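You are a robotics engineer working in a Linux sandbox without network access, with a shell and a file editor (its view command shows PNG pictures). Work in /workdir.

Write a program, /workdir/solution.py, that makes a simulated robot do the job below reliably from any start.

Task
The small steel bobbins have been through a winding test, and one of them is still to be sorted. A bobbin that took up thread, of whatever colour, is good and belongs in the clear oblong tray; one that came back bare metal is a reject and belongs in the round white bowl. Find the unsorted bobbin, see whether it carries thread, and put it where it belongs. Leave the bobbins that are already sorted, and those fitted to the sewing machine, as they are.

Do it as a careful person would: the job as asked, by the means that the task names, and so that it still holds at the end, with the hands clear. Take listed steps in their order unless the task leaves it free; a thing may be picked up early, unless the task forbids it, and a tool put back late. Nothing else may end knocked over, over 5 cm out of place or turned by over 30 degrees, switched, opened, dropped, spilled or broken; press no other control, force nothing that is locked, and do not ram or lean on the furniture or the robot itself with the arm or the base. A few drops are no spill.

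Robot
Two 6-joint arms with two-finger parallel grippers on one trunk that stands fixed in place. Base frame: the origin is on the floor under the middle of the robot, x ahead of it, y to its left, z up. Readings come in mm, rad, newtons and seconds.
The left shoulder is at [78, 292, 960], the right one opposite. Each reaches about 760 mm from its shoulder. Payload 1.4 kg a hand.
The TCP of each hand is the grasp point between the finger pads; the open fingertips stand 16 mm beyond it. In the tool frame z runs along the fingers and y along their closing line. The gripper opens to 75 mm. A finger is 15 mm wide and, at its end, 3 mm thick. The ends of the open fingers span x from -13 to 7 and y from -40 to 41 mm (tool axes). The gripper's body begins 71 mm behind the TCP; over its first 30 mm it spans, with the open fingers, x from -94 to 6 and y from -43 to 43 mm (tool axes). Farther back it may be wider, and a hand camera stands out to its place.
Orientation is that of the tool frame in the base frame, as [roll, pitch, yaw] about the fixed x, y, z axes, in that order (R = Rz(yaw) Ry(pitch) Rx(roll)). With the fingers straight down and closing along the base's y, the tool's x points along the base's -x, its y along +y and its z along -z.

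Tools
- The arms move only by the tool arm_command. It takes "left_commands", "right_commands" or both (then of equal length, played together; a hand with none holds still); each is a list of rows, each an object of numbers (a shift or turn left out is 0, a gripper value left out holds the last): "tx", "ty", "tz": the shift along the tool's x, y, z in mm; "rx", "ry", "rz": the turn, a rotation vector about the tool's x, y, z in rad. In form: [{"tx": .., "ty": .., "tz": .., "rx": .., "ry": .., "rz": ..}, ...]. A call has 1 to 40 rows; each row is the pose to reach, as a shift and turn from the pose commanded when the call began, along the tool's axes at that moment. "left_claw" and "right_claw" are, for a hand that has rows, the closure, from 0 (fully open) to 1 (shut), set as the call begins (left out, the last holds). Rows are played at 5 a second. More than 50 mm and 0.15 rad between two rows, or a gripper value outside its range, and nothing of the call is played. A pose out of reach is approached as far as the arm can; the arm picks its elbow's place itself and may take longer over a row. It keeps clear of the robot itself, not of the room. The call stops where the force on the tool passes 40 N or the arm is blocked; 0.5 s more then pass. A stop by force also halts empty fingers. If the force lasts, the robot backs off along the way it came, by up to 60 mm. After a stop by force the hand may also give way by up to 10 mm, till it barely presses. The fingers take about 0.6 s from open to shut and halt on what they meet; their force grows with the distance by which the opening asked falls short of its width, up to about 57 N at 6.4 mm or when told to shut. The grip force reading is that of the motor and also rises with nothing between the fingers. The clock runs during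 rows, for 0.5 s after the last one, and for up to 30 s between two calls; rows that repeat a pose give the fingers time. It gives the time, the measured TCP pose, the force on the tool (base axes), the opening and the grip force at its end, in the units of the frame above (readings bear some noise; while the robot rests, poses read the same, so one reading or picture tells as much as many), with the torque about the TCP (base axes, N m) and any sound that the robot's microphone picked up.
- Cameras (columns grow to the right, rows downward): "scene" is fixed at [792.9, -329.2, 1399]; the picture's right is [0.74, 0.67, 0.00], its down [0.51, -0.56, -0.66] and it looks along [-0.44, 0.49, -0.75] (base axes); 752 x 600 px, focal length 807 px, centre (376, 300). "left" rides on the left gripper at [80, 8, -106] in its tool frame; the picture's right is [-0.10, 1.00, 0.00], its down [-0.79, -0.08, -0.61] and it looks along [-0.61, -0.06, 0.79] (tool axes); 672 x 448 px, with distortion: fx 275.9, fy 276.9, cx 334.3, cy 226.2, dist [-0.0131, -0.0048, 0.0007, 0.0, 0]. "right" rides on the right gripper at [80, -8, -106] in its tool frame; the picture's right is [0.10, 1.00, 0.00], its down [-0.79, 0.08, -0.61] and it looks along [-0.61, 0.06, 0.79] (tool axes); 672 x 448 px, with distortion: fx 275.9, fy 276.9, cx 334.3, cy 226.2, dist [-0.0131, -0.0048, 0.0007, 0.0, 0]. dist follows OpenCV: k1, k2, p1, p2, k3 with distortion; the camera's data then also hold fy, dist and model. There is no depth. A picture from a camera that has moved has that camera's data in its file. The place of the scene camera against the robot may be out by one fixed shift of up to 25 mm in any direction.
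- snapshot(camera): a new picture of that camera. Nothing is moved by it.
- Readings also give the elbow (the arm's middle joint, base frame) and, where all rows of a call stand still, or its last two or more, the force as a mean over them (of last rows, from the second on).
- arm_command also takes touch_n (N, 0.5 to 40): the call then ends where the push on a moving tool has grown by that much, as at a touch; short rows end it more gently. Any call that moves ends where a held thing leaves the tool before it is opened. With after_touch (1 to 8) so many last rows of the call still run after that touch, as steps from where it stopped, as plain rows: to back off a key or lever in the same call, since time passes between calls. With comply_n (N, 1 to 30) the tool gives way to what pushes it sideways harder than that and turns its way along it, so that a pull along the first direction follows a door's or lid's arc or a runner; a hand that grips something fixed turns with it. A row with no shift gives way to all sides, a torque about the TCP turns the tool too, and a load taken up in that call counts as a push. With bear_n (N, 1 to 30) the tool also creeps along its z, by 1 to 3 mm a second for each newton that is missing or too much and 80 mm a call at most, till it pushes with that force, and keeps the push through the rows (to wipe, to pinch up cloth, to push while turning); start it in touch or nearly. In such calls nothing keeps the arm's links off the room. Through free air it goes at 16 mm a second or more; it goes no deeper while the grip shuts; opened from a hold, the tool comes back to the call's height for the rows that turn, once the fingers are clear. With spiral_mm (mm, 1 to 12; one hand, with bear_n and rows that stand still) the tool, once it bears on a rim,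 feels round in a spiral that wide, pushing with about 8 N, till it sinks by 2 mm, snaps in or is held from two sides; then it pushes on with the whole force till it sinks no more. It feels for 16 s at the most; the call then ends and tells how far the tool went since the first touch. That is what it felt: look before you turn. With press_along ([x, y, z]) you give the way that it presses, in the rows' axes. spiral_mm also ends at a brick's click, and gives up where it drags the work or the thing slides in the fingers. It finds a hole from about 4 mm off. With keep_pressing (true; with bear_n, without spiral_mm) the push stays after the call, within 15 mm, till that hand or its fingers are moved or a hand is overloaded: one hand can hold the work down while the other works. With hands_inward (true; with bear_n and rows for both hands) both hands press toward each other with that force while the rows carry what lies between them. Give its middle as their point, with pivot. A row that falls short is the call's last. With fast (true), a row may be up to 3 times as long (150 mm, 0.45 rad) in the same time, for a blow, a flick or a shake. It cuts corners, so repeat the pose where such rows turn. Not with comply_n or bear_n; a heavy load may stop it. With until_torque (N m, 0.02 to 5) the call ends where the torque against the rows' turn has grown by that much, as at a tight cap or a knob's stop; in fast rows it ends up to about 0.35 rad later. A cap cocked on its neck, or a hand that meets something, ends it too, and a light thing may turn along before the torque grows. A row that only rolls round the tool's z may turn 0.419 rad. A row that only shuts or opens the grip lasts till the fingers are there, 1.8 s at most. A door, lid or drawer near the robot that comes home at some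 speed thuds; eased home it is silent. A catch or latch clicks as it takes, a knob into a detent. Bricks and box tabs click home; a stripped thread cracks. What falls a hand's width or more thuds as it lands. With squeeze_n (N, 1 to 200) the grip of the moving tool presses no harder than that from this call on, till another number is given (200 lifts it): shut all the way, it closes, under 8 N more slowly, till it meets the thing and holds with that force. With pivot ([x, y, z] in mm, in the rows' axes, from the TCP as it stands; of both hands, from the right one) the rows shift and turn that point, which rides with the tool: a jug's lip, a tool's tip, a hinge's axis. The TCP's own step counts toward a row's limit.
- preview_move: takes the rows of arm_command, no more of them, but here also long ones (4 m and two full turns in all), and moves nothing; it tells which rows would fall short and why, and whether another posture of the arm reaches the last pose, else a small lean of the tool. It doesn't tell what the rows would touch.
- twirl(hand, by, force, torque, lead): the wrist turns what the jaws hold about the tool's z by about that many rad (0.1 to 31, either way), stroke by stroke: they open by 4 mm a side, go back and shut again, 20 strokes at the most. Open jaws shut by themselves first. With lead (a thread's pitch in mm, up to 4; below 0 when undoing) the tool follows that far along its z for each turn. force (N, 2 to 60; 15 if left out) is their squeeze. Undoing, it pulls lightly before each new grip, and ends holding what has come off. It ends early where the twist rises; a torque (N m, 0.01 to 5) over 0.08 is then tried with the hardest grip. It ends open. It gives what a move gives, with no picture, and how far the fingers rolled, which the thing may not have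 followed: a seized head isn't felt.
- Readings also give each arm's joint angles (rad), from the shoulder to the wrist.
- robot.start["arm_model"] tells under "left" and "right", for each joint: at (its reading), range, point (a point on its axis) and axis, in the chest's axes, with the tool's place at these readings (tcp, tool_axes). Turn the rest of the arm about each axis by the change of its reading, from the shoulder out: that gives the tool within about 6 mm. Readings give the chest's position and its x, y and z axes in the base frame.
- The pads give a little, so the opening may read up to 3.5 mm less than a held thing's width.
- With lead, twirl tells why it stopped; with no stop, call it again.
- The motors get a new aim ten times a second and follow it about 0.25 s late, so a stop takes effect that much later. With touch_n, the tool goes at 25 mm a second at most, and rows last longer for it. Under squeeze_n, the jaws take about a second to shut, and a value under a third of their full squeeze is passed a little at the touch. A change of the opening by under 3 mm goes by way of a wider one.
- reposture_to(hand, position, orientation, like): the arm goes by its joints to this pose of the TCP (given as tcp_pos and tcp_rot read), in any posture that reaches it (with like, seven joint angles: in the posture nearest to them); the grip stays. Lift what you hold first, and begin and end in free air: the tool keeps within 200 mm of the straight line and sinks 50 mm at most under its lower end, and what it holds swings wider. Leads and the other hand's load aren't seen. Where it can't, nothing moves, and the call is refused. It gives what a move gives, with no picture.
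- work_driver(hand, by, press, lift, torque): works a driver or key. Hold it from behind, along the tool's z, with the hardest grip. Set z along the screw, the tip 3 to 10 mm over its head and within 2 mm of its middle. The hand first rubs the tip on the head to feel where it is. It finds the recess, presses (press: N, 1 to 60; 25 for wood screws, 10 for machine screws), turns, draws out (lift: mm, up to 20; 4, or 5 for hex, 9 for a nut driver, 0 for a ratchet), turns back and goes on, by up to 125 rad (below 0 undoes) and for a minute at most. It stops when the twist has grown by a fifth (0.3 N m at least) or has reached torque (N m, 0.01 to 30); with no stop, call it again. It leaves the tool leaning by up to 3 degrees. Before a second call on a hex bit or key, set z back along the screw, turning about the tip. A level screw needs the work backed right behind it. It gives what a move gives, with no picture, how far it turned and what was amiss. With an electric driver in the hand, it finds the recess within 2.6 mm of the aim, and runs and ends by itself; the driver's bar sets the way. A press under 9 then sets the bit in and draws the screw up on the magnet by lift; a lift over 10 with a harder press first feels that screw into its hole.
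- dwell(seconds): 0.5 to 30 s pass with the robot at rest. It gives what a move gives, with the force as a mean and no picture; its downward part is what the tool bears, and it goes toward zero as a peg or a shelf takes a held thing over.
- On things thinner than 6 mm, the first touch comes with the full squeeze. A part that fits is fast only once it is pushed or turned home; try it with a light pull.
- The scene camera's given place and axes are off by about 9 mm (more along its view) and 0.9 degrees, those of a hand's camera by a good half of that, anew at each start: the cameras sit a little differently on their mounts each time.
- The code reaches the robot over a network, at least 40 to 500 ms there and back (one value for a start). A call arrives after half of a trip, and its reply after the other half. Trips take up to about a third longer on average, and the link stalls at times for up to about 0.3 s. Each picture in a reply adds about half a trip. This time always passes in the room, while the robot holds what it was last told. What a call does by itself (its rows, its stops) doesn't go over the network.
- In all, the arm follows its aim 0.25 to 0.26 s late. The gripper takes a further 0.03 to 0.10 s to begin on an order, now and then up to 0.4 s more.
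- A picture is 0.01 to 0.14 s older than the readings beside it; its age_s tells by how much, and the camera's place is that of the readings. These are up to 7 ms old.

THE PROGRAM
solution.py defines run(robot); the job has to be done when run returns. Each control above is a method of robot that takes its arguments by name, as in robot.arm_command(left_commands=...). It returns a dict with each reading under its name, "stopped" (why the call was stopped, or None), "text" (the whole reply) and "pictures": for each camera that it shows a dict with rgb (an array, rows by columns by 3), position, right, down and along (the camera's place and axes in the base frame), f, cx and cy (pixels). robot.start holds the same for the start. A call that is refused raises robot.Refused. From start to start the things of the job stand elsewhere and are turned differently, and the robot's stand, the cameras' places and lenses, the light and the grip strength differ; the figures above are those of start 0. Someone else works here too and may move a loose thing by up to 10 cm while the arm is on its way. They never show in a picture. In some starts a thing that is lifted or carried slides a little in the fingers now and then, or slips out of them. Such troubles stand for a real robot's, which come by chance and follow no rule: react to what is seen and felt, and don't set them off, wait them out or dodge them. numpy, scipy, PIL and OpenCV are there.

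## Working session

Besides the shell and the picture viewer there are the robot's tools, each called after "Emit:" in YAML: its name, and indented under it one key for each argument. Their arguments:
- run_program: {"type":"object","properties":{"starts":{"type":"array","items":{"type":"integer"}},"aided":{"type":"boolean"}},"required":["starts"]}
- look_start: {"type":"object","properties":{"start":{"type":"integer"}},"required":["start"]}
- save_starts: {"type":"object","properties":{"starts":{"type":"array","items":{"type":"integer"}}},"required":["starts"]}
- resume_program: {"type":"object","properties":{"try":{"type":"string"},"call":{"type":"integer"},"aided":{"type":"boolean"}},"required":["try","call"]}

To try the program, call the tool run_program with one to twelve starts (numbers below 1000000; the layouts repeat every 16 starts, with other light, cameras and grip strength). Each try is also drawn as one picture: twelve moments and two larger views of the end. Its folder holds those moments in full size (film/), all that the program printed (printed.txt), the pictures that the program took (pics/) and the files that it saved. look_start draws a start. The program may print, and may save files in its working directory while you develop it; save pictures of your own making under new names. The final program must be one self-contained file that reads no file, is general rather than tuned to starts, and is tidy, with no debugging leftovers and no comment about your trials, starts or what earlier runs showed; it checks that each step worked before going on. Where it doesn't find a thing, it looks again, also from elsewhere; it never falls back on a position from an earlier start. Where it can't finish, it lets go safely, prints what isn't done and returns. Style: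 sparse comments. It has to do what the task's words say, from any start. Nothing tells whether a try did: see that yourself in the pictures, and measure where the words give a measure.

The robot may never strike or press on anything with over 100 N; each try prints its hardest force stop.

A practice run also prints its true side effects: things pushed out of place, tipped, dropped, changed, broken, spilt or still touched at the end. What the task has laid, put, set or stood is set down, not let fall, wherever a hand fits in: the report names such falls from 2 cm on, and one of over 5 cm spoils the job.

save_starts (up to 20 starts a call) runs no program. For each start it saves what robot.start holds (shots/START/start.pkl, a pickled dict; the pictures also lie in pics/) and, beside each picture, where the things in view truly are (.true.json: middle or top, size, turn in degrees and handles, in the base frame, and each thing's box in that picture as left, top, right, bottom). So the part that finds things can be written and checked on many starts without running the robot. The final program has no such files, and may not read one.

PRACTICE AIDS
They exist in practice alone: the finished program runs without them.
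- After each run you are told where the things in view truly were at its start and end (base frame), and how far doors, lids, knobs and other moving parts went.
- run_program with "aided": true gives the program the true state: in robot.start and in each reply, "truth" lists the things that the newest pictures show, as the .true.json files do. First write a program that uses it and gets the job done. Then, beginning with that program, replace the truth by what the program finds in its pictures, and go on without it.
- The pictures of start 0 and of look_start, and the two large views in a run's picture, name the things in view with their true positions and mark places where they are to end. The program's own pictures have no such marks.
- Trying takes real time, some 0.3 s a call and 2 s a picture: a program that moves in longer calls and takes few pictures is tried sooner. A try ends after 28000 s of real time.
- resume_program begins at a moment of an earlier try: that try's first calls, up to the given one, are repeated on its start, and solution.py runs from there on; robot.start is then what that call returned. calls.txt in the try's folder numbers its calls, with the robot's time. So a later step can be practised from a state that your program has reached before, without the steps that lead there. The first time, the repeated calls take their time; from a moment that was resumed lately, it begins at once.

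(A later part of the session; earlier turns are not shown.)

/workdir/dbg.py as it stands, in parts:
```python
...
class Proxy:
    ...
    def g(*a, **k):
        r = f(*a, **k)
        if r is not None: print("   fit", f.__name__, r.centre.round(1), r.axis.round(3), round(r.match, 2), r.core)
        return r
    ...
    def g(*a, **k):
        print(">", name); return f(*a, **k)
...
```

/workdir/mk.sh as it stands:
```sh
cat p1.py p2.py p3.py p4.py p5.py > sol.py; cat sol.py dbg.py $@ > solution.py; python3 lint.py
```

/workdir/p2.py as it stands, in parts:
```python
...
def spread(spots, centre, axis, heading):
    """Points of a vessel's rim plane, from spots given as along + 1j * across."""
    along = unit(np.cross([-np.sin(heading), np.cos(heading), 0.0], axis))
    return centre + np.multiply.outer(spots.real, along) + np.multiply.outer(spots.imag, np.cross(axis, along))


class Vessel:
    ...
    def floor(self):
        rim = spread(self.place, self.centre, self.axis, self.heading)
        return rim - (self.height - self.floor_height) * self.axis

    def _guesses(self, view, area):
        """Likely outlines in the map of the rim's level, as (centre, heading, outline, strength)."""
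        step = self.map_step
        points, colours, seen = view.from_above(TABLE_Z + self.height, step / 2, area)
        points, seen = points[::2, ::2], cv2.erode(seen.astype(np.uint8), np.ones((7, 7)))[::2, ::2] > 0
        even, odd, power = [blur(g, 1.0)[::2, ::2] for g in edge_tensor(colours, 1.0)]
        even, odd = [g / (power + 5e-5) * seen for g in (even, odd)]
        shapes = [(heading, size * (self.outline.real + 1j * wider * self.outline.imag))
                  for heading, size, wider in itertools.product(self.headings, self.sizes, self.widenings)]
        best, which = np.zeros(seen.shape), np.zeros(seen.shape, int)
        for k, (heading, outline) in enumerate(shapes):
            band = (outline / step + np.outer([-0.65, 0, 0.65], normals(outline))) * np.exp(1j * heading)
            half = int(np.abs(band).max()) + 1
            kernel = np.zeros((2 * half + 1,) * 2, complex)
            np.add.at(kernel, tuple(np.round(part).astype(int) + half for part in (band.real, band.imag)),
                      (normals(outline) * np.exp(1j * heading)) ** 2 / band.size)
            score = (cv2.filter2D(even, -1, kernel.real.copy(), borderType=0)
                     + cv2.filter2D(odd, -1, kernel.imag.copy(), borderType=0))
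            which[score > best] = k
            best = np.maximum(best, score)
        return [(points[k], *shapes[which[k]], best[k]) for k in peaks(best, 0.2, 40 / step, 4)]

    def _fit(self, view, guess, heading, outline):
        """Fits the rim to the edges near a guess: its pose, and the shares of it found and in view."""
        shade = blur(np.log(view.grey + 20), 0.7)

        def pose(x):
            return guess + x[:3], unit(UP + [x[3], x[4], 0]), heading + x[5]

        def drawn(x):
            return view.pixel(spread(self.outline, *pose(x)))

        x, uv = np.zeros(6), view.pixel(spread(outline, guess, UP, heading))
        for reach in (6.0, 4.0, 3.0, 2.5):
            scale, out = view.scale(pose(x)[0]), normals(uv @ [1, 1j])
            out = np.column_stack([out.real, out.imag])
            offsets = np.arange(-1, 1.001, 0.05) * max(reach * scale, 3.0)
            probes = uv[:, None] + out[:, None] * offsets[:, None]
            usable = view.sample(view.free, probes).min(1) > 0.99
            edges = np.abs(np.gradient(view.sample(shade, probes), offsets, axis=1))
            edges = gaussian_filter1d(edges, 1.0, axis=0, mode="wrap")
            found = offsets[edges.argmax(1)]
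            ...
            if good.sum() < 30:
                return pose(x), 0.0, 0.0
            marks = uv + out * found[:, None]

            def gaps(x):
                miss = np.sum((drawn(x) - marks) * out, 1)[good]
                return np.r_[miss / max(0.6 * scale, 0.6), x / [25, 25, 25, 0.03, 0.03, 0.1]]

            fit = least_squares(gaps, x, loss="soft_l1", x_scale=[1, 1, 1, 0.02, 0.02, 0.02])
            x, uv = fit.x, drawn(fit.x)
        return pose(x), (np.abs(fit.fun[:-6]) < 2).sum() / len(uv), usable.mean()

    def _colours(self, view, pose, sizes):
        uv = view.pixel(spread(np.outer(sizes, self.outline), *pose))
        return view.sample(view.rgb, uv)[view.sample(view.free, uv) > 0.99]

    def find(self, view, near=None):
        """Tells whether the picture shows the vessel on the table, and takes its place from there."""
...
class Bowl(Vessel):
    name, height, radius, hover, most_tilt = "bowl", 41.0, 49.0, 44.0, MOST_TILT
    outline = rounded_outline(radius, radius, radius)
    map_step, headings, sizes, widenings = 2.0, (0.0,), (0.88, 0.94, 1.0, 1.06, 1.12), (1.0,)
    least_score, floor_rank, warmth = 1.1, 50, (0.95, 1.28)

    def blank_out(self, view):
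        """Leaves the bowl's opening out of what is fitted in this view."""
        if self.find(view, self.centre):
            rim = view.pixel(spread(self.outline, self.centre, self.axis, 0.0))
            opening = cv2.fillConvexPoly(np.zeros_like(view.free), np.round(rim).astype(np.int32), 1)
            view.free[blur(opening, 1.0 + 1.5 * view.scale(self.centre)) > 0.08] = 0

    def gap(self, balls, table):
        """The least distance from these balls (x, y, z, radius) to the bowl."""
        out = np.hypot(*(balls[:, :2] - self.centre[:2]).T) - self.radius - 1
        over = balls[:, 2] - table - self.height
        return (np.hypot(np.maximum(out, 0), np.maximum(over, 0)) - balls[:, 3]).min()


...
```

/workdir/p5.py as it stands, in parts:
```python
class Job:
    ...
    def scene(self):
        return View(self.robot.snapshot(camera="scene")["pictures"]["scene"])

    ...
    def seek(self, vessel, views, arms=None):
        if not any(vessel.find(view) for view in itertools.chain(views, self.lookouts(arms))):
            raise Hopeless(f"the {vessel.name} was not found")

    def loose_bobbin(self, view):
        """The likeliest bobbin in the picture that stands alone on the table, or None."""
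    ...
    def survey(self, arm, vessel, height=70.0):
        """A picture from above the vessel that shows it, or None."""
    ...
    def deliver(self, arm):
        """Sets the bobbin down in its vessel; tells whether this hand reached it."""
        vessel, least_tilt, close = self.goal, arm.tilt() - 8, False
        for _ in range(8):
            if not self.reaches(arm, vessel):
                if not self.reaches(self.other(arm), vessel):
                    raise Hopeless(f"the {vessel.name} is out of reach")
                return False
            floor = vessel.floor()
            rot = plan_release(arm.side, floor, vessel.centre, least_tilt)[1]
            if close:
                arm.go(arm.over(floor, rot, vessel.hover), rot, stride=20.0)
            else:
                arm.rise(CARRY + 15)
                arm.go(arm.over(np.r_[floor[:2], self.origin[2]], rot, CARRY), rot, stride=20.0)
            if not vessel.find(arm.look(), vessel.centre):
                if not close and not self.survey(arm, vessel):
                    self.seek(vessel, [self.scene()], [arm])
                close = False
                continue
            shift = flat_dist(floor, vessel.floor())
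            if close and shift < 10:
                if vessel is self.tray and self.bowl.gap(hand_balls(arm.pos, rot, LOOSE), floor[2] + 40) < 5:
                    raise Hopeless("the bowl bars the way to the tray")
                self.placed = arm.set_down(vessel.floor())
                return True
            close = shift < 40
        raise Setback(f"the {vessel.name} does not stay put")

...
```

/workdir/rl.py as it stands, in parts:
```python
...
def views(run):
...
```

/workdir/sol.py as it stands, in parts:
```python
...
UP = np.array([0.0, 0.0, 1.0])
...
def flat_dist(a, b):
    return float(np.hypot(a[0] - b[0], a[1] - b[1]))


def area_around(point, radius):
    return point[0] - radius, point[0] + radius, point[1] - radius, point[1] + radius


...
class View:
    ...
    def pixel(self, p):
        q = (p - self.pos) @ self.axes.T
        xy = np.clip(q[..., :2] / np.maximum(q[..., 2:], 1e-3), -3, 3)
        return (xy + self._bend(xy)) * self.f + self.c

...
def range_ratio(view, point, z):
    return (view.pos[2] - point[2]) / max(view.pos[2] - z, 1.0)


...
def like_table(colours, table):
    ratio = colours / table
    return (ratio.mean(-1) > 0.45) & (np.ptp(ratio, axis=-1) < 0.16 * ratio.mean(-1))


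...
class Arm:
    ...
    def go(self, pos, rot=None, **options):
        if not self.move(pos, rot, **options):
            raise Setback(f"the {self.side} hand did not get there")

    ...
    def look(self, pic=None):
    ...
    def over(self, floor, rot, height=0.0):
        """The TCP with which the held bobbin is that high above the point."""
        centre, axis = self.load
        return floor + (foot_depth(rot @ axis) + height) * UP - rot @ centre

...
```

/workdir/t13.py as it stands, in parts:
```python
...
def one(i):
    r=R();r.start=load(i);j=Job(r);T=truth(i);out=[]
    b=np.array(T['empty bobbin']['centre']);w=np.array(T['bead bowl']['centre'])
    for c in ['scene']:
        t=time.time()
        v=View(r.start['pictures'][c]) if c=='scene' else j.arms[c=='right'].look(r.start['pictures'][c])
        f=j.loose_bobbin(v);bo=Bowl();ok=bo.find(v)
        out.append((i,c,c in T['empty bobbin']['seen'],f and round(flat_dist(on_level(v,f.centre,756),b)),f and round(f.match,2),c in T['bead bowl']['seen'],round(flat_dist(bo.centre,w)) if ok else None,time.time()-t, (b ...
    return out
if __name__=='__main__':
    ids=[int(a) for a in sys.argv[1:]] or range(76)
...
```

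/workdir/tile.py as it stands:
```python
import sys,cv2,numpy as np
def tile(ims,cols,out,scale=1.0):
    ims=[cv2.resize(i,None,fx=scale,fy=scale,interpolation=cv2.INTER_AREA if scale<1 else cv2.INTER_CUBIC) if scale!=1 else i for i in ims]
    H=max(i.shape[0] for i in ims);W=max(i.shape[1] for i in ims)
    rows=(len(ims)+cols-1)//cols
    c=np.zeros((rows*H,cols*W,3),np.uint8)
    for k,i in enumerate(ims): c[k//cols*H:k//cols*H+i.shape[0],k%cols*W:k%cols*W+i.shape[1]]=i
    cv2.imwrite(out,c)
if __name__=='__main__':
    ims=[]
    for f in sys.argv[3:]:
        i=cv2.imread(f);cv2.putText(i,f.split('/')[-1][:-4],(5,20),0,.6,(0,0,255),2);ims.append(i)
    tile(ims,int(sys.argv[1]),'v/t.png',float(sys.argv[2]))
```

Emit:
run_program:
  starts: [112,113,114,115]

```text
start 112: the program ran to its end; ended at 56 s after 28 calls; force stops 0; side effects: none; picture: runs/018_start112/film.png
truly, at the start (base frame, mm): empty bobbin middle [428.0, 101.0, 756.0], turned -45.0 degrees; bead bowl top [576.0, -81.0, 754.0], turned 51.0 degrees; bead bowl middle [576.0, -81.0, 771.0], turned 51.0 degrees; thread tension knob middle [666.0, -300.0, 924.0], turned to 135.0 degrees (shut 0.0, open 270.0); spindle cap middle [667.0, -349.0, 925.0], turned -90.0 degrees; top thread bobbin middle [675.0, -349.0, 924.0], turned -90.0 degrees; bobbin cover middle [684.0, -270.0, 802.0], slid to 0.0 (shut 0.0, open 34.0); needle bar middle [720.0, -271.0, 854.0], slid to 0.1 (shut 0.0, open 15.0); dotted fabric piece middle [711.0, -236.0, 802.0]; floral fabric piece middle [712.0, -235.0, 800.0]; sewing light button middle [685.0, -392.0, 930.0], slid to -0.0 (shut 0.0, open 2.0); speed switch middle [678.0, -401.0, 905.0], slid to 0.0 (shut 0.0, open 10.0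); start and stop button middle [671.0, -400.0, 854.0], slid to -0.0 (shut 0.0, open 2.0); presser foot middle [725.0, -271.0, 820.0], slid to 0.5 (shut 0.0, open 7.0); sewing machine middle [714.0, -321.0, 879.0], turned -90.0 degrees; bobbin winder spindle middle [722.0, -382.0, 974.0], turned to -0.0 degrees (shut 0.0, open 360.0)
truly, at the end (base frame, mm): empty bobbin middle [578.0, -82.0, 760.0], turned -70.0 degrees; bead bowl top [577.0, -83.0, 754.0], turned 51.0 degrees; spindle cap middle [667.0, -349.0, 925.0], turned -90.0 degrees; thread tension knob middle [666.0, -300.0, 924.0], turned to 135.0 degrees (shut 0.0, open 270.0); top thread bobbin middle [675.0, -349.0, 924.0], turned -90.0 degrees; sewing light button middle [685.0, -392.0, 930.0], slid to -0.0 (shut 0.0, open 2.0); start and stop button middle [671.0, -400.0, 854.0], slid to -0.0 (shut 0.0, open 2.0); marking chalk middle [648.0, 381.0, 753.0], turned -70.0 degrees; thimble middle [650.0, 290.0, 760.0], turned -90.0 degrees; bobbin winder spindle middle [722.0, -382.0, 974.0], turned to -0.0 degrees (shut 0.0, open 360.0)
truly, parts that move: thread tension knob turns from 0 (shut) to 270 (open) degrees: 135 at the start, 135 to 135 on the way, 135 at the end; bobbin cover slides from 0 (shut) to 34 (open) mm: 0 at the start, 0 to 0 on the way, 0 at the end; needle bar slides from 0 (shut) to 15 (open) mm: 0.1 at the start, 0.1 to 0.1 on the way, 0.1 at the end; sewing light button slides from 0 (shut) to 2 (open) mm: -0 at the start, -0 to -0 on the way, -0 at the end; speed switch slides from 0 (shut) to 10 (open) mm: 0 at the start, 0 to 0 on the way, 0 at the end; start and stop button slides from 0 (shut) to 2 (open) mm: -0 at the start, -0 to -0 on the way, -0 at the end;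 presser foot slides from 0 (shut) to 7 (open) mm: 0.5 at the start, 0.5 to 0.5 on the way, 0.5 at the end; bobbin winder spindle turns from 0 (shut) to 360 (open) degrees: -0 at the start, -0 to -0 on the way, -0 at the end
Done: the bobbin is in the bowl.

start 113: the program ran to its end; ended at 94 s after 45 calls; force stops 0; side effects: none; picture: runs/018_start113/film.png
truly, at the start (base frame, mm): empty bobbin middle [536.0, 70.0, 756.0], turned 95.0 degrees; bead bowl top [591.0, -23.0, 754.0], turned 16.0 degrees; bead bowl middle [591.0, -23.0, 771.0], turned 16.0 degrees; thread tension knob middle [666.0, -300.0, 924.0], turned to 135.0 degrees (shut 0.0, open 270.0); spindle cap middle [667.0, -349.0, 925.0], turned -90.0 degrees; top thread bobbin middle [675.0, -349.0, 924.0], turned -90.0 degrees; bobbin cover middle [684.0, -270.0, 802.0], slid to 0.0 (shut 0.0, open 34.0); dotted fabric piece middle [711.0, -236.0, 802.0]; floral fabric piece middle [712.0, -235.0, 800.0]; sewing light button middle [685.0, -392.0, 930.0], slid to -0.0 (shut 0.0, open 2.0); speed switch middle [678.0, -401.0, 905.0], slid to 0.0 (shut 0.0, open 10.0); sewing machine middle [714.0, -321.0, 879.0], turned -90.0 degrees; bobbin winder spindle middle [722.0, -382.0, 974.0], turned to -0.0 degrees (shut 0.0, open 360.0)
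truly, at the end (base frame, mm): empty bobbin middle [589.0, -21.0, 760.0], turned 86.0 degrees; bead bowl top [591.0, -23.0, 754.0], turned 16.0 degrees; spindle cap middle [667.0, -349.0, 925.0], turned -90.0 degrees; thread tension knob middle [666.0, -300.0, 924.0], turned to 135.0 degrees (shut 0.0, open 270.0); top thread bobbin middle [675.0, -349.0, 924.0], turned -90.0 degrees; start and stop button middle [671.0, -400.0, 854.0], slid to -0.0 (shut 0.0, open 2.0)
truly, parts that move: thread tension knob turns from 0 (shut) to 270 (open) degrees: 135 at the start, 135 to 135 on the way, 135 at the end; bobbin cover slides from 0 (shut) to 34 (open) mm: 0 at the start, 0 to 0 on the way, 0 at the end; sewing light button slides from 0 (shut) to 2 (open) mm: -0 at the start, -0 to -0 on the way, -0 at the end; speed switch slides from 0 (shut) to 10 (open) mm: 0 at the start, 0 to 0 on the way, 0 at the end; bobbin winder spindle turns from 0 (shut) to 360 (open) degrees: -0 at the start, -0 to -0 on the way, -0 at the end; needle bar slides from 0 (shut) to 15 (open) mm: 0.1 at the start, 0.1 to 0.1 on the way, 0.1 at the end; presser foot slides from 0 (shut) to 7 (open) mm: 0.5 at the start, 0.5 to 0.5 on the way, 0.5 at the end; presser foot lever turns from 0 (shut) to 75 (open) degrees: -0 at the start, -0 to -0 on the way, -0 at the end
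Looking again: the bobbin is no longer where it was | Done: the bobbin is in the bowl.

start 114: the program ran to its end; ended at 92 s after 36 calls; force stops 0; side effects: none; picture: runs/018_start114/film.png
truly, at the start (base frame, mm): empty bobbin middle [429.0, -9.0, 756.0], turned -170.0 degrees; bead bowl top [479.0, -158.0, 754.0], turned -126.0 degrees; bead bowl middle [479.0, -158.0, 771.0], turned -126.0 degrees; thimble middle [600.0, 240.0, 760.0], turned -90.0 degrees; thread tension knob middle [616.0, -350.0, 924.0], turned to 135.0 degrees (shut 0.0, open 270.0); spindle cap middle [617.0, -399.0, 925.0], turned -90.0 degrees; marking chalk middle [598.0, 331.0, 753.0], turned -70.0 degrees; top thread bobbin middle [625.0, -399.0, 924.0], turned -90.0 degrees; bobbin cover middle [634.0, -320.0, 802.0], slid to 0.0 (shut 0.0, open 34.0); needle bar middle [670.0, -321.0, 854.0], slid to 0.1 (shut 0.0, open 15.0); dotted fabric piece middle [661.0, -286.0, 802.0]; floral fabric piece middle [662.0, -285.0, 800.0]
truly, at the end (base frame, mm): empty bobbin middle [478.0, -161.0, 760.0], turned 171.0 degrees; bead bowl top [480.0, -160.0, 754.0], turned -126.0 degrees; thread tension knob middle [616.0, -350.0, 924.0], turned to 135.0 degrees (shut 0.0, open 270.0); spindle cap middle [617.0, -399.0, 925.0], turned -90.0 degrees; bead bowl middle [480.0, -160.0, 771.0], turned -126.0 degrees; top thread bobbin middle [625.0, -399.0, 924.0], turned -90.0 degrees; speed switch middle [628.0, -451.0, 905.0], slid to 0.0 (shut 0.0, open 10.0); sewing light button middle [634.0, -442.0, 930.0], slid to -0.0 (shut 0.0, open 2.0); start and stop button middle [621.0, -450.0, 854.0], slid to -0.0 (shut 0.0, open 2.0); marking chalk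 middle [598.0, 331.0, 753.0], turned -70.0 degrees; bobbin cover middle [634.0, -320.0, 802.0], slid to 0.0 (shut 0.0, open 34.0); bobbin winder spindle middle [672.0, -432.0, 974.0], turned to -0.0 degrees (shut 0.0, open 360.0); thimble middle [600.0, 240.0, 760.0], turned -90.0 degrees; sewing machine middle [664.0, -371.0, 879.0], turned -90.0 degrees; needle bar middle [670.0, -321.0, 854.0], slid to 0.1 (shut 0.0, open 15.0); handwheel middle [666.0, -493.0, 908.0], turned to -0.0 degrees (shut 0.0, open 360.0)
truly, parts that move: thread tension knob turns from 0 (shut) to 270 (open) degrees: 135 at the start, 135 to 135 on the way, 135 at the end; bobbin cover slides from 0 (shut) to 34 (open) mm: 0 at the start, 0 to 0 on the way, 0 at the end; needle bar slides from 0 (shut) to 15 (open) mm: 0.1 at the start, 0.1 to 0.1 on the way, 0.1 at the end; presser foot slides from 0 (shut) to 7 (open) mm: 0.5 at the start, 0.5 to 0.5 on the way, 0.5 at the end; presser foot lever turns from 0 (shut) to 75 (open) degrees: -0 at the start, -0 to -0 on the way, -0 at the end; start and stop button slides from 0 (shut) to 2 (open) mm: -0 at the start, -0 to -0 on the way, -0 at the end; speed switch slides from 0 (shut) to 10 (open) mm: 0 at the start, 0 to 0 on the way, 0 at the end; sewing light button slides from 0 (shut) to 2 (open) mm: -0 at the start, -0 to -0 on the way, -0 at the end
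Looking again: the bobbin is no longer where it was | Done: the bobbin is in the bowl.

start 115: the program ran to its end; ended at 893 s after 563 calls; force stops 0; side effects: none; picture: runs/018_start115/film.png
truly, at the start (base frame, mm): empty bobbin middle [551.0, 116.0, 756.0], turned 147.0 degrees; bead bowl top [498.0, -195.0, 754.0], turned -73.0 degrees; bead bowl middle [498.0, -195.0, 771.0], turned -73.0 degrees; thimble middle [650.0, 240.0, 760.0], turned -90.0 degrees; thread tension knob middle [666.0, -350.0, 924.0], turned to 135.0 degrees (shut 0.0, open 270.0); thread take-up lever middle [688.0, -333.0, 942.0], turned to 0.0 degrees (shut 0.0, open 60.0); marking chalk middle [648.0, 331.0, 753.0], turned -70.0 degrees; spindle cap middle [667.0, -399.0, 925.0], turned -90.0 degrees; top thread bobbin middle [675.0, -399.0, 924.0], turned -90.0 degrees; bobbin cover middle [684.0, -320.0, 802.0], slid to 0.0 (shut 0.0, open 34.0); dotted fabric piece middle [711.0, -286.0, 802.0]; floral fabric piece middle [712.0, -285.0, 800.0]; needle bar middle [720.0, -321.0, 854.0], slid to 0.1 (shut 0.0, open 15.0); sewing light button middle [684.0, -442.0, 930.0], slid to -0.0 (shut 0.0, open 2.0); speed switch middle [678.0, -451.0, 905.0], slid to 0.0 (shut 0.0, open 10.0); presser foot middle [725.0, -321.0, 820.0], slid to 0.5 (shut 0.0, open 7.0)
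truly, at the end (base frame, mm): empty bobbin middle [481.0, -196.0, 760.0], turned 118.0 degrees; bead bowl top [497.0, -194.0, 754.0], turned -73.0 degrees; bead bowl middle [497.0, -194.0, 771.0], turned -73.0 degrees; thread tension knob middle [666.0, -350.0, 924.0], turned to 135.0 degrees (shut 0.0, open 270.0); spindle cap middle [667.0, -399.0, 925.0], turned -90.0 degrees; top thread bobbin middle [675.0, -399.0, 924.0], turned -90.0 degrees; speed switch middle [678.0, -451.0, 905.0], slid to 0.0 (shut 0.0, open 10.0); sewing light button middle [684.0, -442.0, 930.0], slid to -0.0 (shut 0.0, open 2.0); start and stop button middle [671.0, -450.0, 854.0], slid to -0.0 (shut 0.0, open 2.0)
truly, parts that move: thread tension knob turns from 0 (shut) to 270 (open) degrees: 135 at the start, 135 to 135 on the way, 135 at the end; thread take-up lever turns from 0 (shut) to 60 (open) degrees: 0 at the start, 0 to 0 on the way, 0 at the end; bobbin cover slides from 0 (shut) to 34 (open) mm: 0 at the start, 0 to 0 on the way, 0 at the end; needle bar slides from 0 (shut) to 15 (open) mm: 0.1 at the start, 0.1 to 0.1 on the way, 0.1 at the end; sewing light button slides from 0 (shut) to 2 (open) mm: -0 at the start, -0 to -0 on the way, -0 at the end; speed switch slides from 0 (shut) to 10 (open) mm: 0 at the start, 0 to 0 on the way, 0 at the end; presser foot slides from 0 (shut) to 7 (open) mm: 0.5 at the start, 0.5 to 0.5 on the way, 0.5 at the end; start and stop button slides from 0 (shut) to 2 (open) mm: -0 at the start, -0 to -0 on the way, -0 at the end
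Looking again: the bowl does not stay put | Looking again: the bowl does not stay put | Looking again: the bowl does not stay put | Looking again: the bowl does not stay put | Looking again: the bowl does not stay put | Looking again: the bowl does not stay put | Looking again: the bowl does not stay put | Looking again: the bowl does not stay put | Looking again: the bowl does not stay put | Done: the bobbin is in the bowl.
```

```bash
cd /workdir && sed 's/F\[[^]]*\]//' runs/018_start115/full.txt | sed -n '/> deliver/,$p' | head -75 | cut -c1-100 | grep -v snap; for s in 113 114; do grep -B4 -A6 "Looking" runs/018_start$s/full.txt | cut -c1-100; done
```

```text
> deliver
> relay
  #19 l t38.1 pos[515.5, 2.4, 827.1]  o19.6   err [-0.3 -0.4  1.3] tilt 22
   find bowl [ 489.9 -191.9  790.6] [0.02 0.02] [ 489.3 -192.5  753.6]
> set_down
  #21 l t41.3 pos[516.0, 3.3, 773.8]  o19.6   err [0.2 0.5 0. ] tilt 22
  #22 l t42.7 pos[517.0, 3.0, 773.2]  o19.6   err [ 1.  -0.3  2.9] tilt 22
  #23 l t44.0 pos[516.1, 3.8, 769.1]  o19.6   err [-0.9  0.8  0.9] tilt 22
  #24 l t45.3 pos[516.8, 3.3, 766.2]  o19.6   err [ 0.7 -0.5  0.6] tilt 22
  #25 l t46.6 pos[517.2, 3.0, 766.2]  o19.6   err [ 0.4 -0.3  3.5] tilt 22
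  #26 l t47.8 pos[517.5, 2.4, 766.3]  o26.8   grip 27.0
  #27 l t49.9 pos[518.3, 1.8, 834.7]  o26.8   err [ 0.8 -0.6 -1.6] tilt 22
  #28 l t51.6 pos[519.3, 0.6, 878.5]  o26.8   err [ 1.  -1.2  8.5] tilt 22
   find bowl [ 488.9 -192.9  790.9] [0.02 0.01] [ 488.3 -193.4  753.9]
   fit loose_bobbin [519.6  -2.9 751.3] [0.026 0.005 1.   ] 0.87 3.45
  #30 l t58.3 pos[274.5, 362.6, 971.3]  o26.8   err [4.5 2.6 1.3] tilt 5
  #31 r t62.3 pos[476.9, -23.7, 871.7]  o75.0   err [-2.8  2.2 -2.8] tilt 22
   find bowl -
   fit loose_bobbin [515.8  -8.3 745.2] [0.069 0.012 0.998] 0.88 3.45
  #33 r t66.2 pos[487.2, -193.7, 861.5]  o75.0   err [-1.1 -0.3  0.5] tilt 22
   find bowl [ 491.7 -195.6  781.7] [-0.03 -0.05] [ 492.8 -193.8  744.8]
  #35 r t70.1 pos[476.8, -32.6, 864.7]  o75.0   err [-1.2 -0.   0.7] tilt 22
   find bowl -
   fit loose_bobbin [517.5  -8.1 744.7] [0.068 0.018 0.998] 0.88 3.45
  #37 r t74.3 pos[514.9, -9.0, 814.2]  o75.0   err [-0.5  0.4  0.8] tilt 22
      close [0.4 1.4 4.3] 0.91
   fit track [517.9  -6.7 749. ] [0.064 0.015 0.998] 0.91 3.45
  #39 r t78.1 pos[518.3, -7.4, 814.4]  o41.9   grip 42.0
  #40 r t79.8 pos[513.8, -7.7, 781.7]  o41.9   err [-1.9  0.3 -1.1] tilt 22
      close [ 0.5  1.7 -0. ] 0.91
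   fit track [518.4  -4.9 749. ] [0.063 0.01  0.998] 0.91 3.45
   evidence -1.1
   evidence -1.36
> grasp
  #42 r t84.0 pos[515.5, -6.4, 763.2]  o41.9   err [-0.8 -0.1  0.5] tilt 22
      close [1.  0.3 0. ] 0.84
   fit track [519.4  -4.6 749. ] [0.062 0.008 0.998] 0.84 3.45
  #44 r t87.6 pos[515.7, -5.3, 763.1]  o19.6    #45 r t88.8 pos[515.7, -5.2, 763.1] F[-4.6, -2.6, 1.
  #46 r t91.1 pos[516.6, -7.0, 819.2]  o19.6   err [ 0.8 -0.1 -4. ] tilt 22
> deliver
  #47 r t94.2 pos[489.1, -194.7, 824.1]  o19.3   err [0.4 0.1 0.9] tilt 22
   find bowl [ 495.5 -195.6  783.3] [0.07 0.02] [ 493.  -196.2  746.4]
  #49 r t96.6 pos[488.8, -196.2, 809.2]  o19.3   err [-0.1  1.  -1.1] tilt 22
   find bowl -
  #51 r t99.2 pos[490.1, -195.4, 827.1]  o19.3   err [1.3 0.8 2.1] tilt 22
  #52 r t100.5 pos[487.9, -197.1, 821.7]  o19.3   err [-1.   0.1 -1.5] tilt 22
   find bowl -
  #54 r t103.4 pos[487.9, -196.3, 850.6]  o19.3   err [0.  0.8 0.6] tilt 22
  #55 r t104.8 pos[493.3, -197.0, 860.7]  o19.3   err [ 0.3 -0.8 -0.3] tilt 22
   find bowl [ 491.8 -196.6  782.5] [-0.01 -0.07] [ 492.2 -193.8  745.6]
  #57 r t107.4 pos[488.4, -195.3, 822.3]  o19.3   err [ 0.4 -0.4 -0.9] tilt 22
   find bowl -
  #59 r t110.1 pos[489.0, -195.4, 851.3]  o19.3   err [ 0.6 -0.1  1.3] tilt 22
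  #60 r t111.4 pos[491.7, -193.5, 860.8]  o19.3   err [-0.5  0.3 -0.2] tilt 22
   find bowl [ 491.8 -194.5  782.1] [-0.02 -0.06] [ 492.4 -192.4  745.1]
  #62 r t114.0 pos[486.5, -192.3, 822.7]  o19.3   err [-1.8  1.1 -0.5] tilt 22
   find bowl -
  #64 r t116.5 pos[488.0, -192.7, 851.1]  o19.3   err [ 1.5 -0.4  1.1] tilt 22
  #65 r t117.8 pos[492.1, -192.3, 861.1]  o19.3   err [-0.3  0.1  0.1] tilt 22
   fit loose_bobbin [533.7  72.  740.1] [ 0.086 -0.015  0.996] 0.78 3.45
  #11 l t32.1 pos[523.4, 76.3, 801.8] F[-3.6, 1.2, 0.8] o75.0   err [-4.2  1.4 -6.7] tilt 36
  #12 snap left
      close [-0.8  8.1  5.5] 0.1
Looking again: the bobbin is no longer where it was
> let_go
  #13 l t34.7 pos[525.9, 74.2, 868.7] F[0.7, 1.0, -2.3] o75.0   err [ 2.5 -2.1 -1.3] tilt 36
  #14 snap left
   find bowl [591.4 -18.9 768.4] [ 0.05 -0.02] [589.5 -18.1 731.4]
  #15 snap scene
   find bowl [575.8 -25.7 805.3] [0.   0.05] [575.7 -27.4 768.3]
   fit loose_bobbin [429.9  -6.2 753.4] [-0.007  0.01   1.   ] 0.86 3.45
  #4 r t18.8 pos[428.2, -5.8, 825.4] F[-4.4, -3.7, -0.1] o74.8   err [0.3 2.  3.2] tilt 22
  #5 snap right
      close [-11.1  -2.    1.7] 0.0
Looking again: the bobbin is no longer where it was
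> let_go
  #6 r t22.2 pos[428.0, -4.7, 867.9] F[-0.4, -0.6, -1.8] o74.8   err [-0.2  1.1 -2.1] tilt 22
  #7 snap right
   find bowl -
  #8 snap scene
   find bowl [ 480.9 -145.8  793.6] [ 0.   -0.01] [ 480.9 -145.6  756.6]
```

```bash
cd /workdir && export OMP_NUM_THREADS=1 OPENBLAS_NUM_THREADS=1 && cat > t40.py <<'EOF'
from rl import *
ims=[];run=sys.argv[1];ns=list(map(int,sys.argv[5:]));near=np.array(list(map(float,sys.argv[2:5])))
for n,cam,a,v,after in views(run):
    if n in ns:
        t=Bowl();im=v.rgb.astype(np.uint8)[:,:,::-1].copy();print(n,'table',v.table.round())
        for k,(*g,st) in enumerate(t._guesses(v,area_around(near,210))):
            pose,share,shown=t._fit(v,*g)
            if flat_dist(g[0],near)>70: continue
            inside, around = t._colours(v, pose, (0.3, 0.5, 0.7)), t._colours(v, pose, (1.3, 1.55))
            r,gg,b=np.percentile(inside,50,0)/v.table if len(inside) else (1,1,1)
            print('  ',g[0].round(),round(st,2),pose[0].round(),'share',round(share,2),'shown',round(shown,2),'ratio',round(range_ratio(v,pose[0],791),2),'g',round(gg,2),'r/b',round(r/b,2),round(gg/(r+b),3),'around',len(around) and like_table(around,v.table).mean().round(2))
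            if k==0:
                for q in v.pixel(spread(t.outline,*pose)): cv2.circle(im,tuple(q.astype(int).tolist()),1,(0,255,0),-1)
        ims.append(im)
    if n>=max(ns):break
tile(ims,2,'v/t.png')
EOF
python3 t40.py 018_start115 492 -195 783 32 48 50 53
```

```text
32 table [227. 233. 228.]
48 table [255. 255. 255.]
   [ 488. -199.  791.] 0.54 [ 496. -196.  783.] share 0.59 shown 0.87 ratio 1.08 g 0.97 r/b 1.07 0.508 around 1.0
   [ 448. -195.  791.] 0.31 [ 434. -187.  801.] share 0.22 shown 0.76 ratio 0.9 g 0.95 r/b 1.03 0.515 around 0.97
50 table [255. 255. 254.]
   [ 486. -199.  791.] 0.6 [ 452. -210.  818.] share 0.0 shown 0.0 ratio 0.71 g 0.91 r/b 1.05 0.509 around 0.99
53 table [239. 241. 236.]
   [ 486. -199.  791.] 0.6 [ 422. -220.  848.] share 0.0 shown 0.0 ratio 0.45 g 0.96 r/b 1.01 0.501 around 0.95
```

View /workdir/v/t.png

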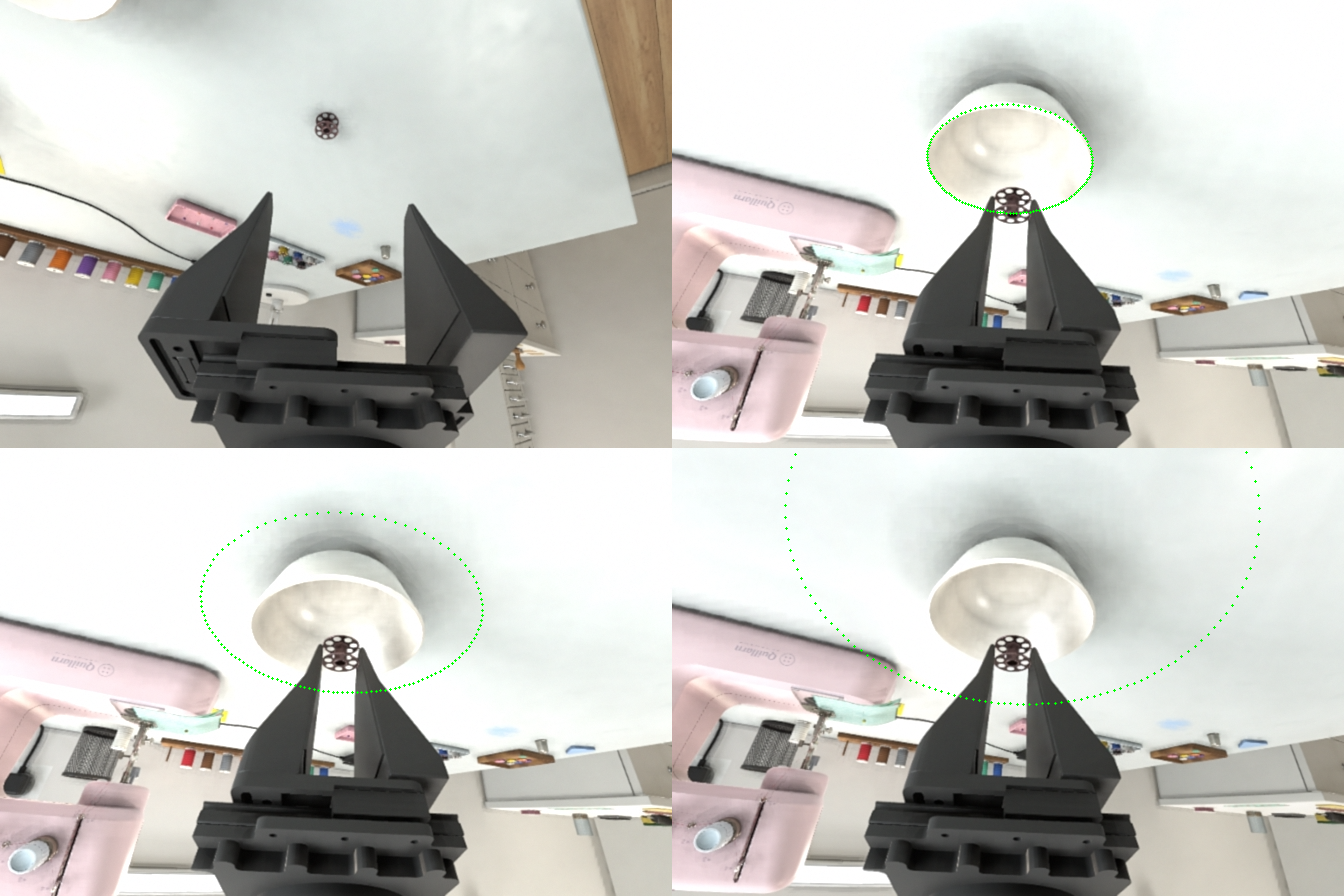

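```bash
cd /workdir && export OMP_NUM_THREADS=1 OPENBLAS_NUM_THREADS=1 && cat > t41.py <<'EOF'
from rl import *
import rl
ls=least_squares
def spy(f,x,**k):
    r=ls(f,x,**k);print('   n',len(r.fun)-6,'x',r.x.round(2),'cost',round(r.cost,1),'start',round(float(np.sum(np.sqrt(1+f(x)**2)-1)),1),r.status,r.nfev);return r
for n,cam,a,v,after in views('018_start115'):
    if n in (48,50,53):
        rl.least_squares=spy
        t=Bowl();*g,st=t._guesses(v,area_around([492,-195],210))[0];print(n,g[0],abs(g[2][0]),v.pos.round());t._fit(v,*g)
        rl.least_squares=ls
    if n>=53:break
EOF
python3 t41.py
```

```text
48 [ 488. -199.  791.] 46.059999999999995 [ 373. -234.  897.]
   n 90 x [ 7.65  3.3  -7.69  0.03  0.01 -0.05] cost 83.6 start 489.8 2 17
   n 93 x [ 7.48  3.23 -7.78  0.05  0.01 -0.02] cost 96.6 start 98.0 2 7
   n 94 x [ 7.81  3.46 -8.08  0.04  0.01  0.01] cost 76.4 start 77.6 2 7
   n 93 x [ 7.62  3.39 -8.    0.05  0.01 -0.02] cost 72.4 start 73.0 2 7
50 [ 486. -199.  791.] 43.12 [ 372. -237.  882.]
   n 92 x [-3.424e+01 -1.082e+01  2.655e+01  5.000e-02 -2.000e-02 -8.700e-01] cost 68.2 start 711.1 2 89
53 [ 486. -199.  791.] 43.12 [ 371. -237.  894.]
   n 98 x [-6.365e+01 -2.053e+01  5.676e+01  1.000e-02 -2.000e-02 -1.140e+00] cost 71.8 start 633.3 2 72
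```

```bash
cd /workdir && export OMP_NUM_THREADS=1 OPENBLAS_NUM_THREADS=1 && cp sol.py sol_prev.py && python3 - <<'EOF'
s=open('p2.py').read()
def rep(a,b):
    global s
    assert s.count(a)==1,(a,s.count(a));s=s.replace(a,b)
rep('''as (centre, heading, outline, strength)."""''','''as (centre, heading, size, outline, strength)."""''')
rep("shapes = [(heading, size * (self","shapes = [(heading, size, size * (self")
rep("for k, (heading, outline) in enumerate(shapes)","for k, (heading, _, outline) in enumerate(shapes)")
rep("def _fit(self, view, guess, heading, outline):","def _fit(self, view, guess, heading, size, outline):")
rep('''        x, uv = np.zeros(6), view.pixel(spread(outline, guess, UP, heading))
''','''        x = np.r_[(guess - view.pos) * (1 / size - 1), 0, 0, 0]
        uv, limits = view.pixel(spread(outline, guess, UP, heading)), np.repeat([np.inf, 0.2], 3)
''')
rep('''least_squares(gaps, x, loss="soft_l1", x_scale=[1, 1, 1, 0.02, 0.02, 0.02])''','''least_squares(gaps, x, bounds=(-limits, limits), loss="soft_l1", x_scale=np.repeat([1, 0.02], 3))''')
open('p2.py','w').write(s)
EOF
sh mk.sh; cat > t42.py <<'EOF'
from rl import *
from multiprocessing import Pool
cv2.setNumThreads(1)
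old={};exec(open('sol_prev.py').read(),old)
def one(run):
    out=[];near=None
    for n,cam,a,v,after in views(run):
        m=after and re.match(r'\s+find bowl (-|\[(.*?)\])',after[0])
        if not m: continue
        if m[2]: near=np.array(m[2].split(),float)
        if near is None: continue
        b,o=Bowl(),old['Bowl']();r=b.find(v,near);q=o.find(v,near)
        out.append((run,n,cam,q,r,round(float(np.linalg.norm(b.centre-o.centre)),1) if q and r else None,a is not None and flat_dist(a.pos,near)<40))
        if len(out)>=36:break
    return out
if __name__=='__main__':
    runs=[os.path.basename(r) for p in sys.argv[1:] for r in glob.glob('runs/'+p)] if (os:=__import__('os')) else 0
    o=[x for y in Pool(2).map(one,runs,chunksize=1) for x in y]
    print(len(o),'old',sum(x[3] for x in o),'new',sum(x[4] for x in o))
    print('lost',[x[:3] for x in o if x[3] and not x[4]]);print('moved',[x[:3]+x[5:6] for x in o if x[5] and x[5]>5])
    print('missed above the bowl',[x[:2] for x in o if x[6] and not x[4]])
EOF
time python3 t42.py '018_*' '016_*' '013_*' '015_start16'
```

```text
undefined [] unused [] twice [] lines 1114 longest 115
179 old 131 new 145
lost [('018_start113', 6, 'left'), ('016_start12', 69, 'left'), ('016_start1', 3, 'left')]
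moved [('018_start115', 3, 'left', 5.6), ('018_start115', 118, 'right', 7.2), ('016_start8', 3, 'left', 6.3), ('016_start1', 25, 'left', 51.8)]
missed above the bowl []
real	2m14.448s
user	4m10.885s
sys	0m5.683s
```

```bash
cd /workdir && export OMP_NUM_THREADS=1 OPENBLAS_NUM_THREADS=1 && python3 t40.py 018_start113 590 -20 770 6; cp v/t.png v/a.png; python3 t40.py 016_start12 407 -148 790 69; cp v/t.png v/b.png; python3 t40.py 016_start1 590 -20 774 3 25; cp v/t.png v/c.png; python3 - <<'EOF'
import cv2,numpy as np
a,b,c=[cv2.imread(f'v/{k}.png') for k in 'abc']
cv2.imwrite('v/t.png',np.vstack([np.hstack([a[:448,:672],b[:448,:672]]),c]))
EOF
```

```text
6 table [191. 184. 174.]
   [548.  10. 791.] 0.42 [594. -25. 759.] share 0.78 shown 1.0 ratio 1.25 g 0.84 r/b 1.07 0.502 around 0.99
69 table [232. 232. 220.]
   [ 405. -168.  791.] 0.54 [ 403. -167.  791.] share 0.56 shown 0.7 ratio 1.0 g 0.62 r/b 1.15 0.504 around 0.82
   [391. -94. 791.] 0.49 [ 406. -142.  728.] share 0.54 shown 1.0 ratio 1.27 g 0.53 r/b 1.08 0.509 around 0.82
   [ 383. -134.  791.] 0.39 [ 388. -139.  787.] share 0.43 shown 0.84 ratio 1.02 g 0.63 r/b 1.12 0.504 around 0.7
3 table [172. 171. 172.]
   [550.   8. 791.] 0.44 [590. -22. 767.] share 0.48 shown 0.91 ratio 1.19 g 0.81 r/b 1.09 0.498 around 0.96
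25 table [184. 183. 183.]
   [572.  -2. 791.] 0.7 [593. -16. 775.] share 0.82 shown 1.0 ratio 1.14 g 0.75 r/b 1.1 0.498 around 0.98
```

View /workdir/v/t.png

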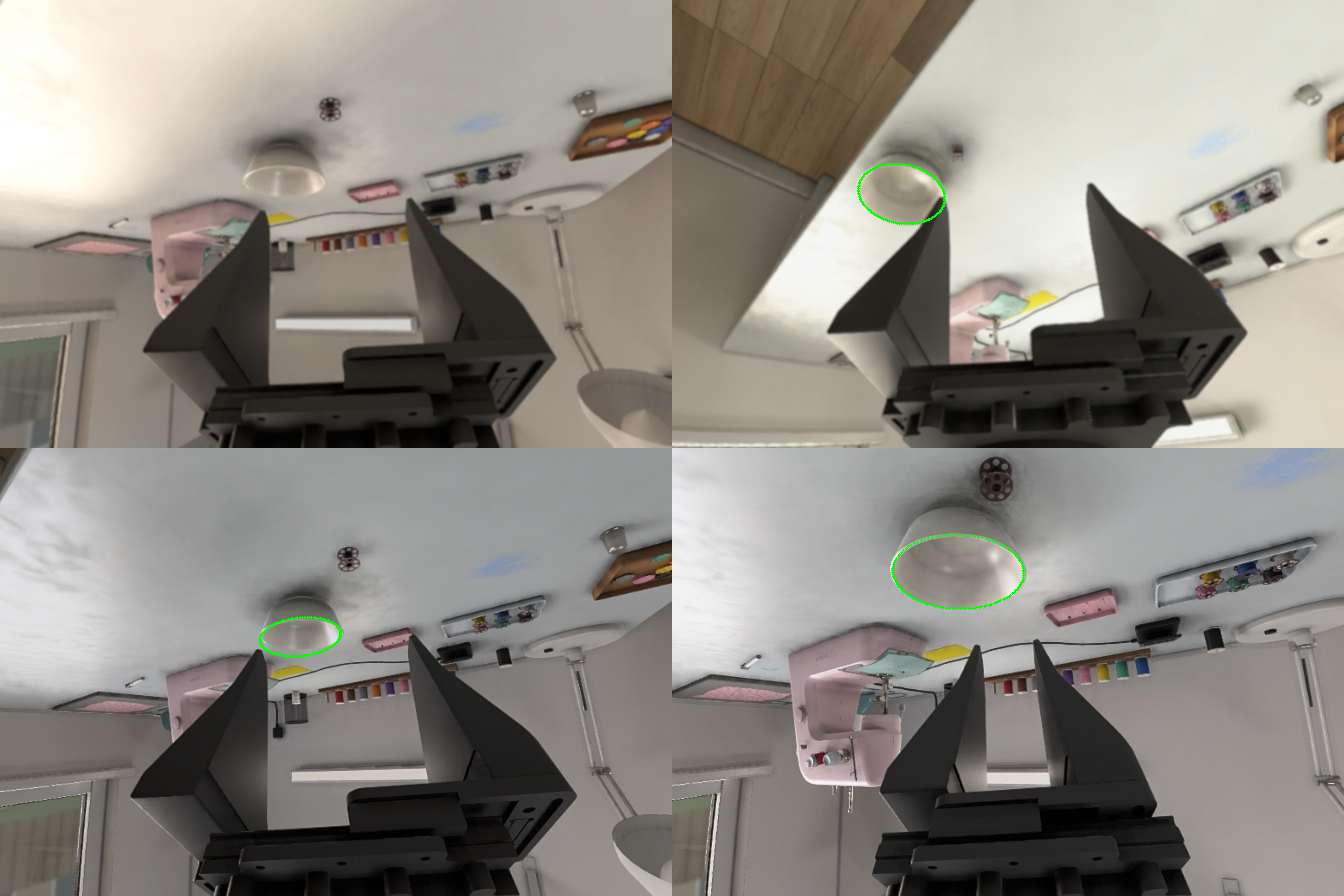

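```bash
cd /workdir && export OMP_NUM_THREADS=1 OPENBLAS_NUM_THREADS=1 && cat > ed.py <<'EOF'
def edit(f,*pairs):
    s=open(f).read()
    for a,b in pairs:
        assert s.count(a)==1,(a,s.count(a));s=s.replace(a,b)
    open(f,'w').write(s)
EOF
python3 - <<'EOF'
from ed import edit
edit('p2.py',("(0.88, 0.94, 1.0, 1.06, 1.12), (1.0,)","(0.78, 0.83, 0.88, 0.94, 1.0, 1.06, 1.12), (1.0,)"))
edit('p5.py',('''            if not vessel.find(arm.look(), vessel.centre):
                if not close and not self.survey(arm, vessel):
                    self.seek(vessel, [self.scene()], [arm])
                close = False
                continue
            shift = flat_dist(floor, vessel.floor())
            if close and shift < 10:
''','''            seen = vessel.find(arm.look(), vessel.centre)
            if not seen and not self.survey(arm, vessel):
                self.seek(vessel, [self.scene()], [arm])
                close = False
                continue
            shift = flat_dist(floor, vessel.floor())
            if close and shift < 10:
                if not seen:
                    arm.go(arm.over(vessel.floor(), rot, vessel.hover), rot, stride=20.0)
'''),('''            close = shift < 40
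''','''            close = shift < 40
'''))
edit('t13.py',("f=j.loose_bobbin(v);bo=Bowl();ok=bo.find(v)","bo=j.bowl;ok=bo.find(v);f=j.loose_bobbin(v)"))
EOF
sh mk.sh; python3 t42.py '018_*' '016_*' '013_*' '015_start16'; python3 t13.py
```

```text
undefined [] unused [] twice [] lines 1116 longest 115
179 old 131 new 146
lost [('016_start1', 27, 'left'), ('016_start1', 28, 'left')]
moved [('018_start115', 3, 'left', 5.6), ('018_start115', 118, 'right', 7.2), ('016_start8', 3, 'left', 6.3), ('016_start12', 44, 'left', 89.4), ('016_start12', 69, 'left', 75.7), ('016_start1', 25, 'left', 51.5)]
missed above the bowl []
scene bobbin missed [] wrong []
   bowl missed [] wrong [(39, 48, array([ 16., -45.,  24.]))] time 2.8 5.7
   matches [0.56, 0.6, 0.61, 0.62, 0.69, 0.7, 0.72, 0.73, 0.73, 0.74, 0.75, 0.76]
```

```bash
cd /workdir && export OMP_NUM_THREADS=1 OPENBLAS_NUM_THREADS=1 && python3 - <<'EOF'
from ed import edit
edit('p2.py',("(0.78, 0.83, 0.88, 0.94, 1.0, 1.06, 1.12), (1.0,)","(0.88, 0.94, 1.0, 1.06, 1.12), (1.0,)"))
EOF
sh mk.sh; python3 t13.py
```

```text
undefined [] unused [] twice [] lines 1116 longest 115
scene bobbin missed [] wrong []
   bowl missed [] wrong [(39, 48, array([ 16., -45.,  24.]))] time 3.0 6.7
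   matches [0.56, 0.6, 0.61, 0.62, 0.69, 0.7, 0.72, 0.73, 0.73, 0.74, 0.75, 0.76]
```

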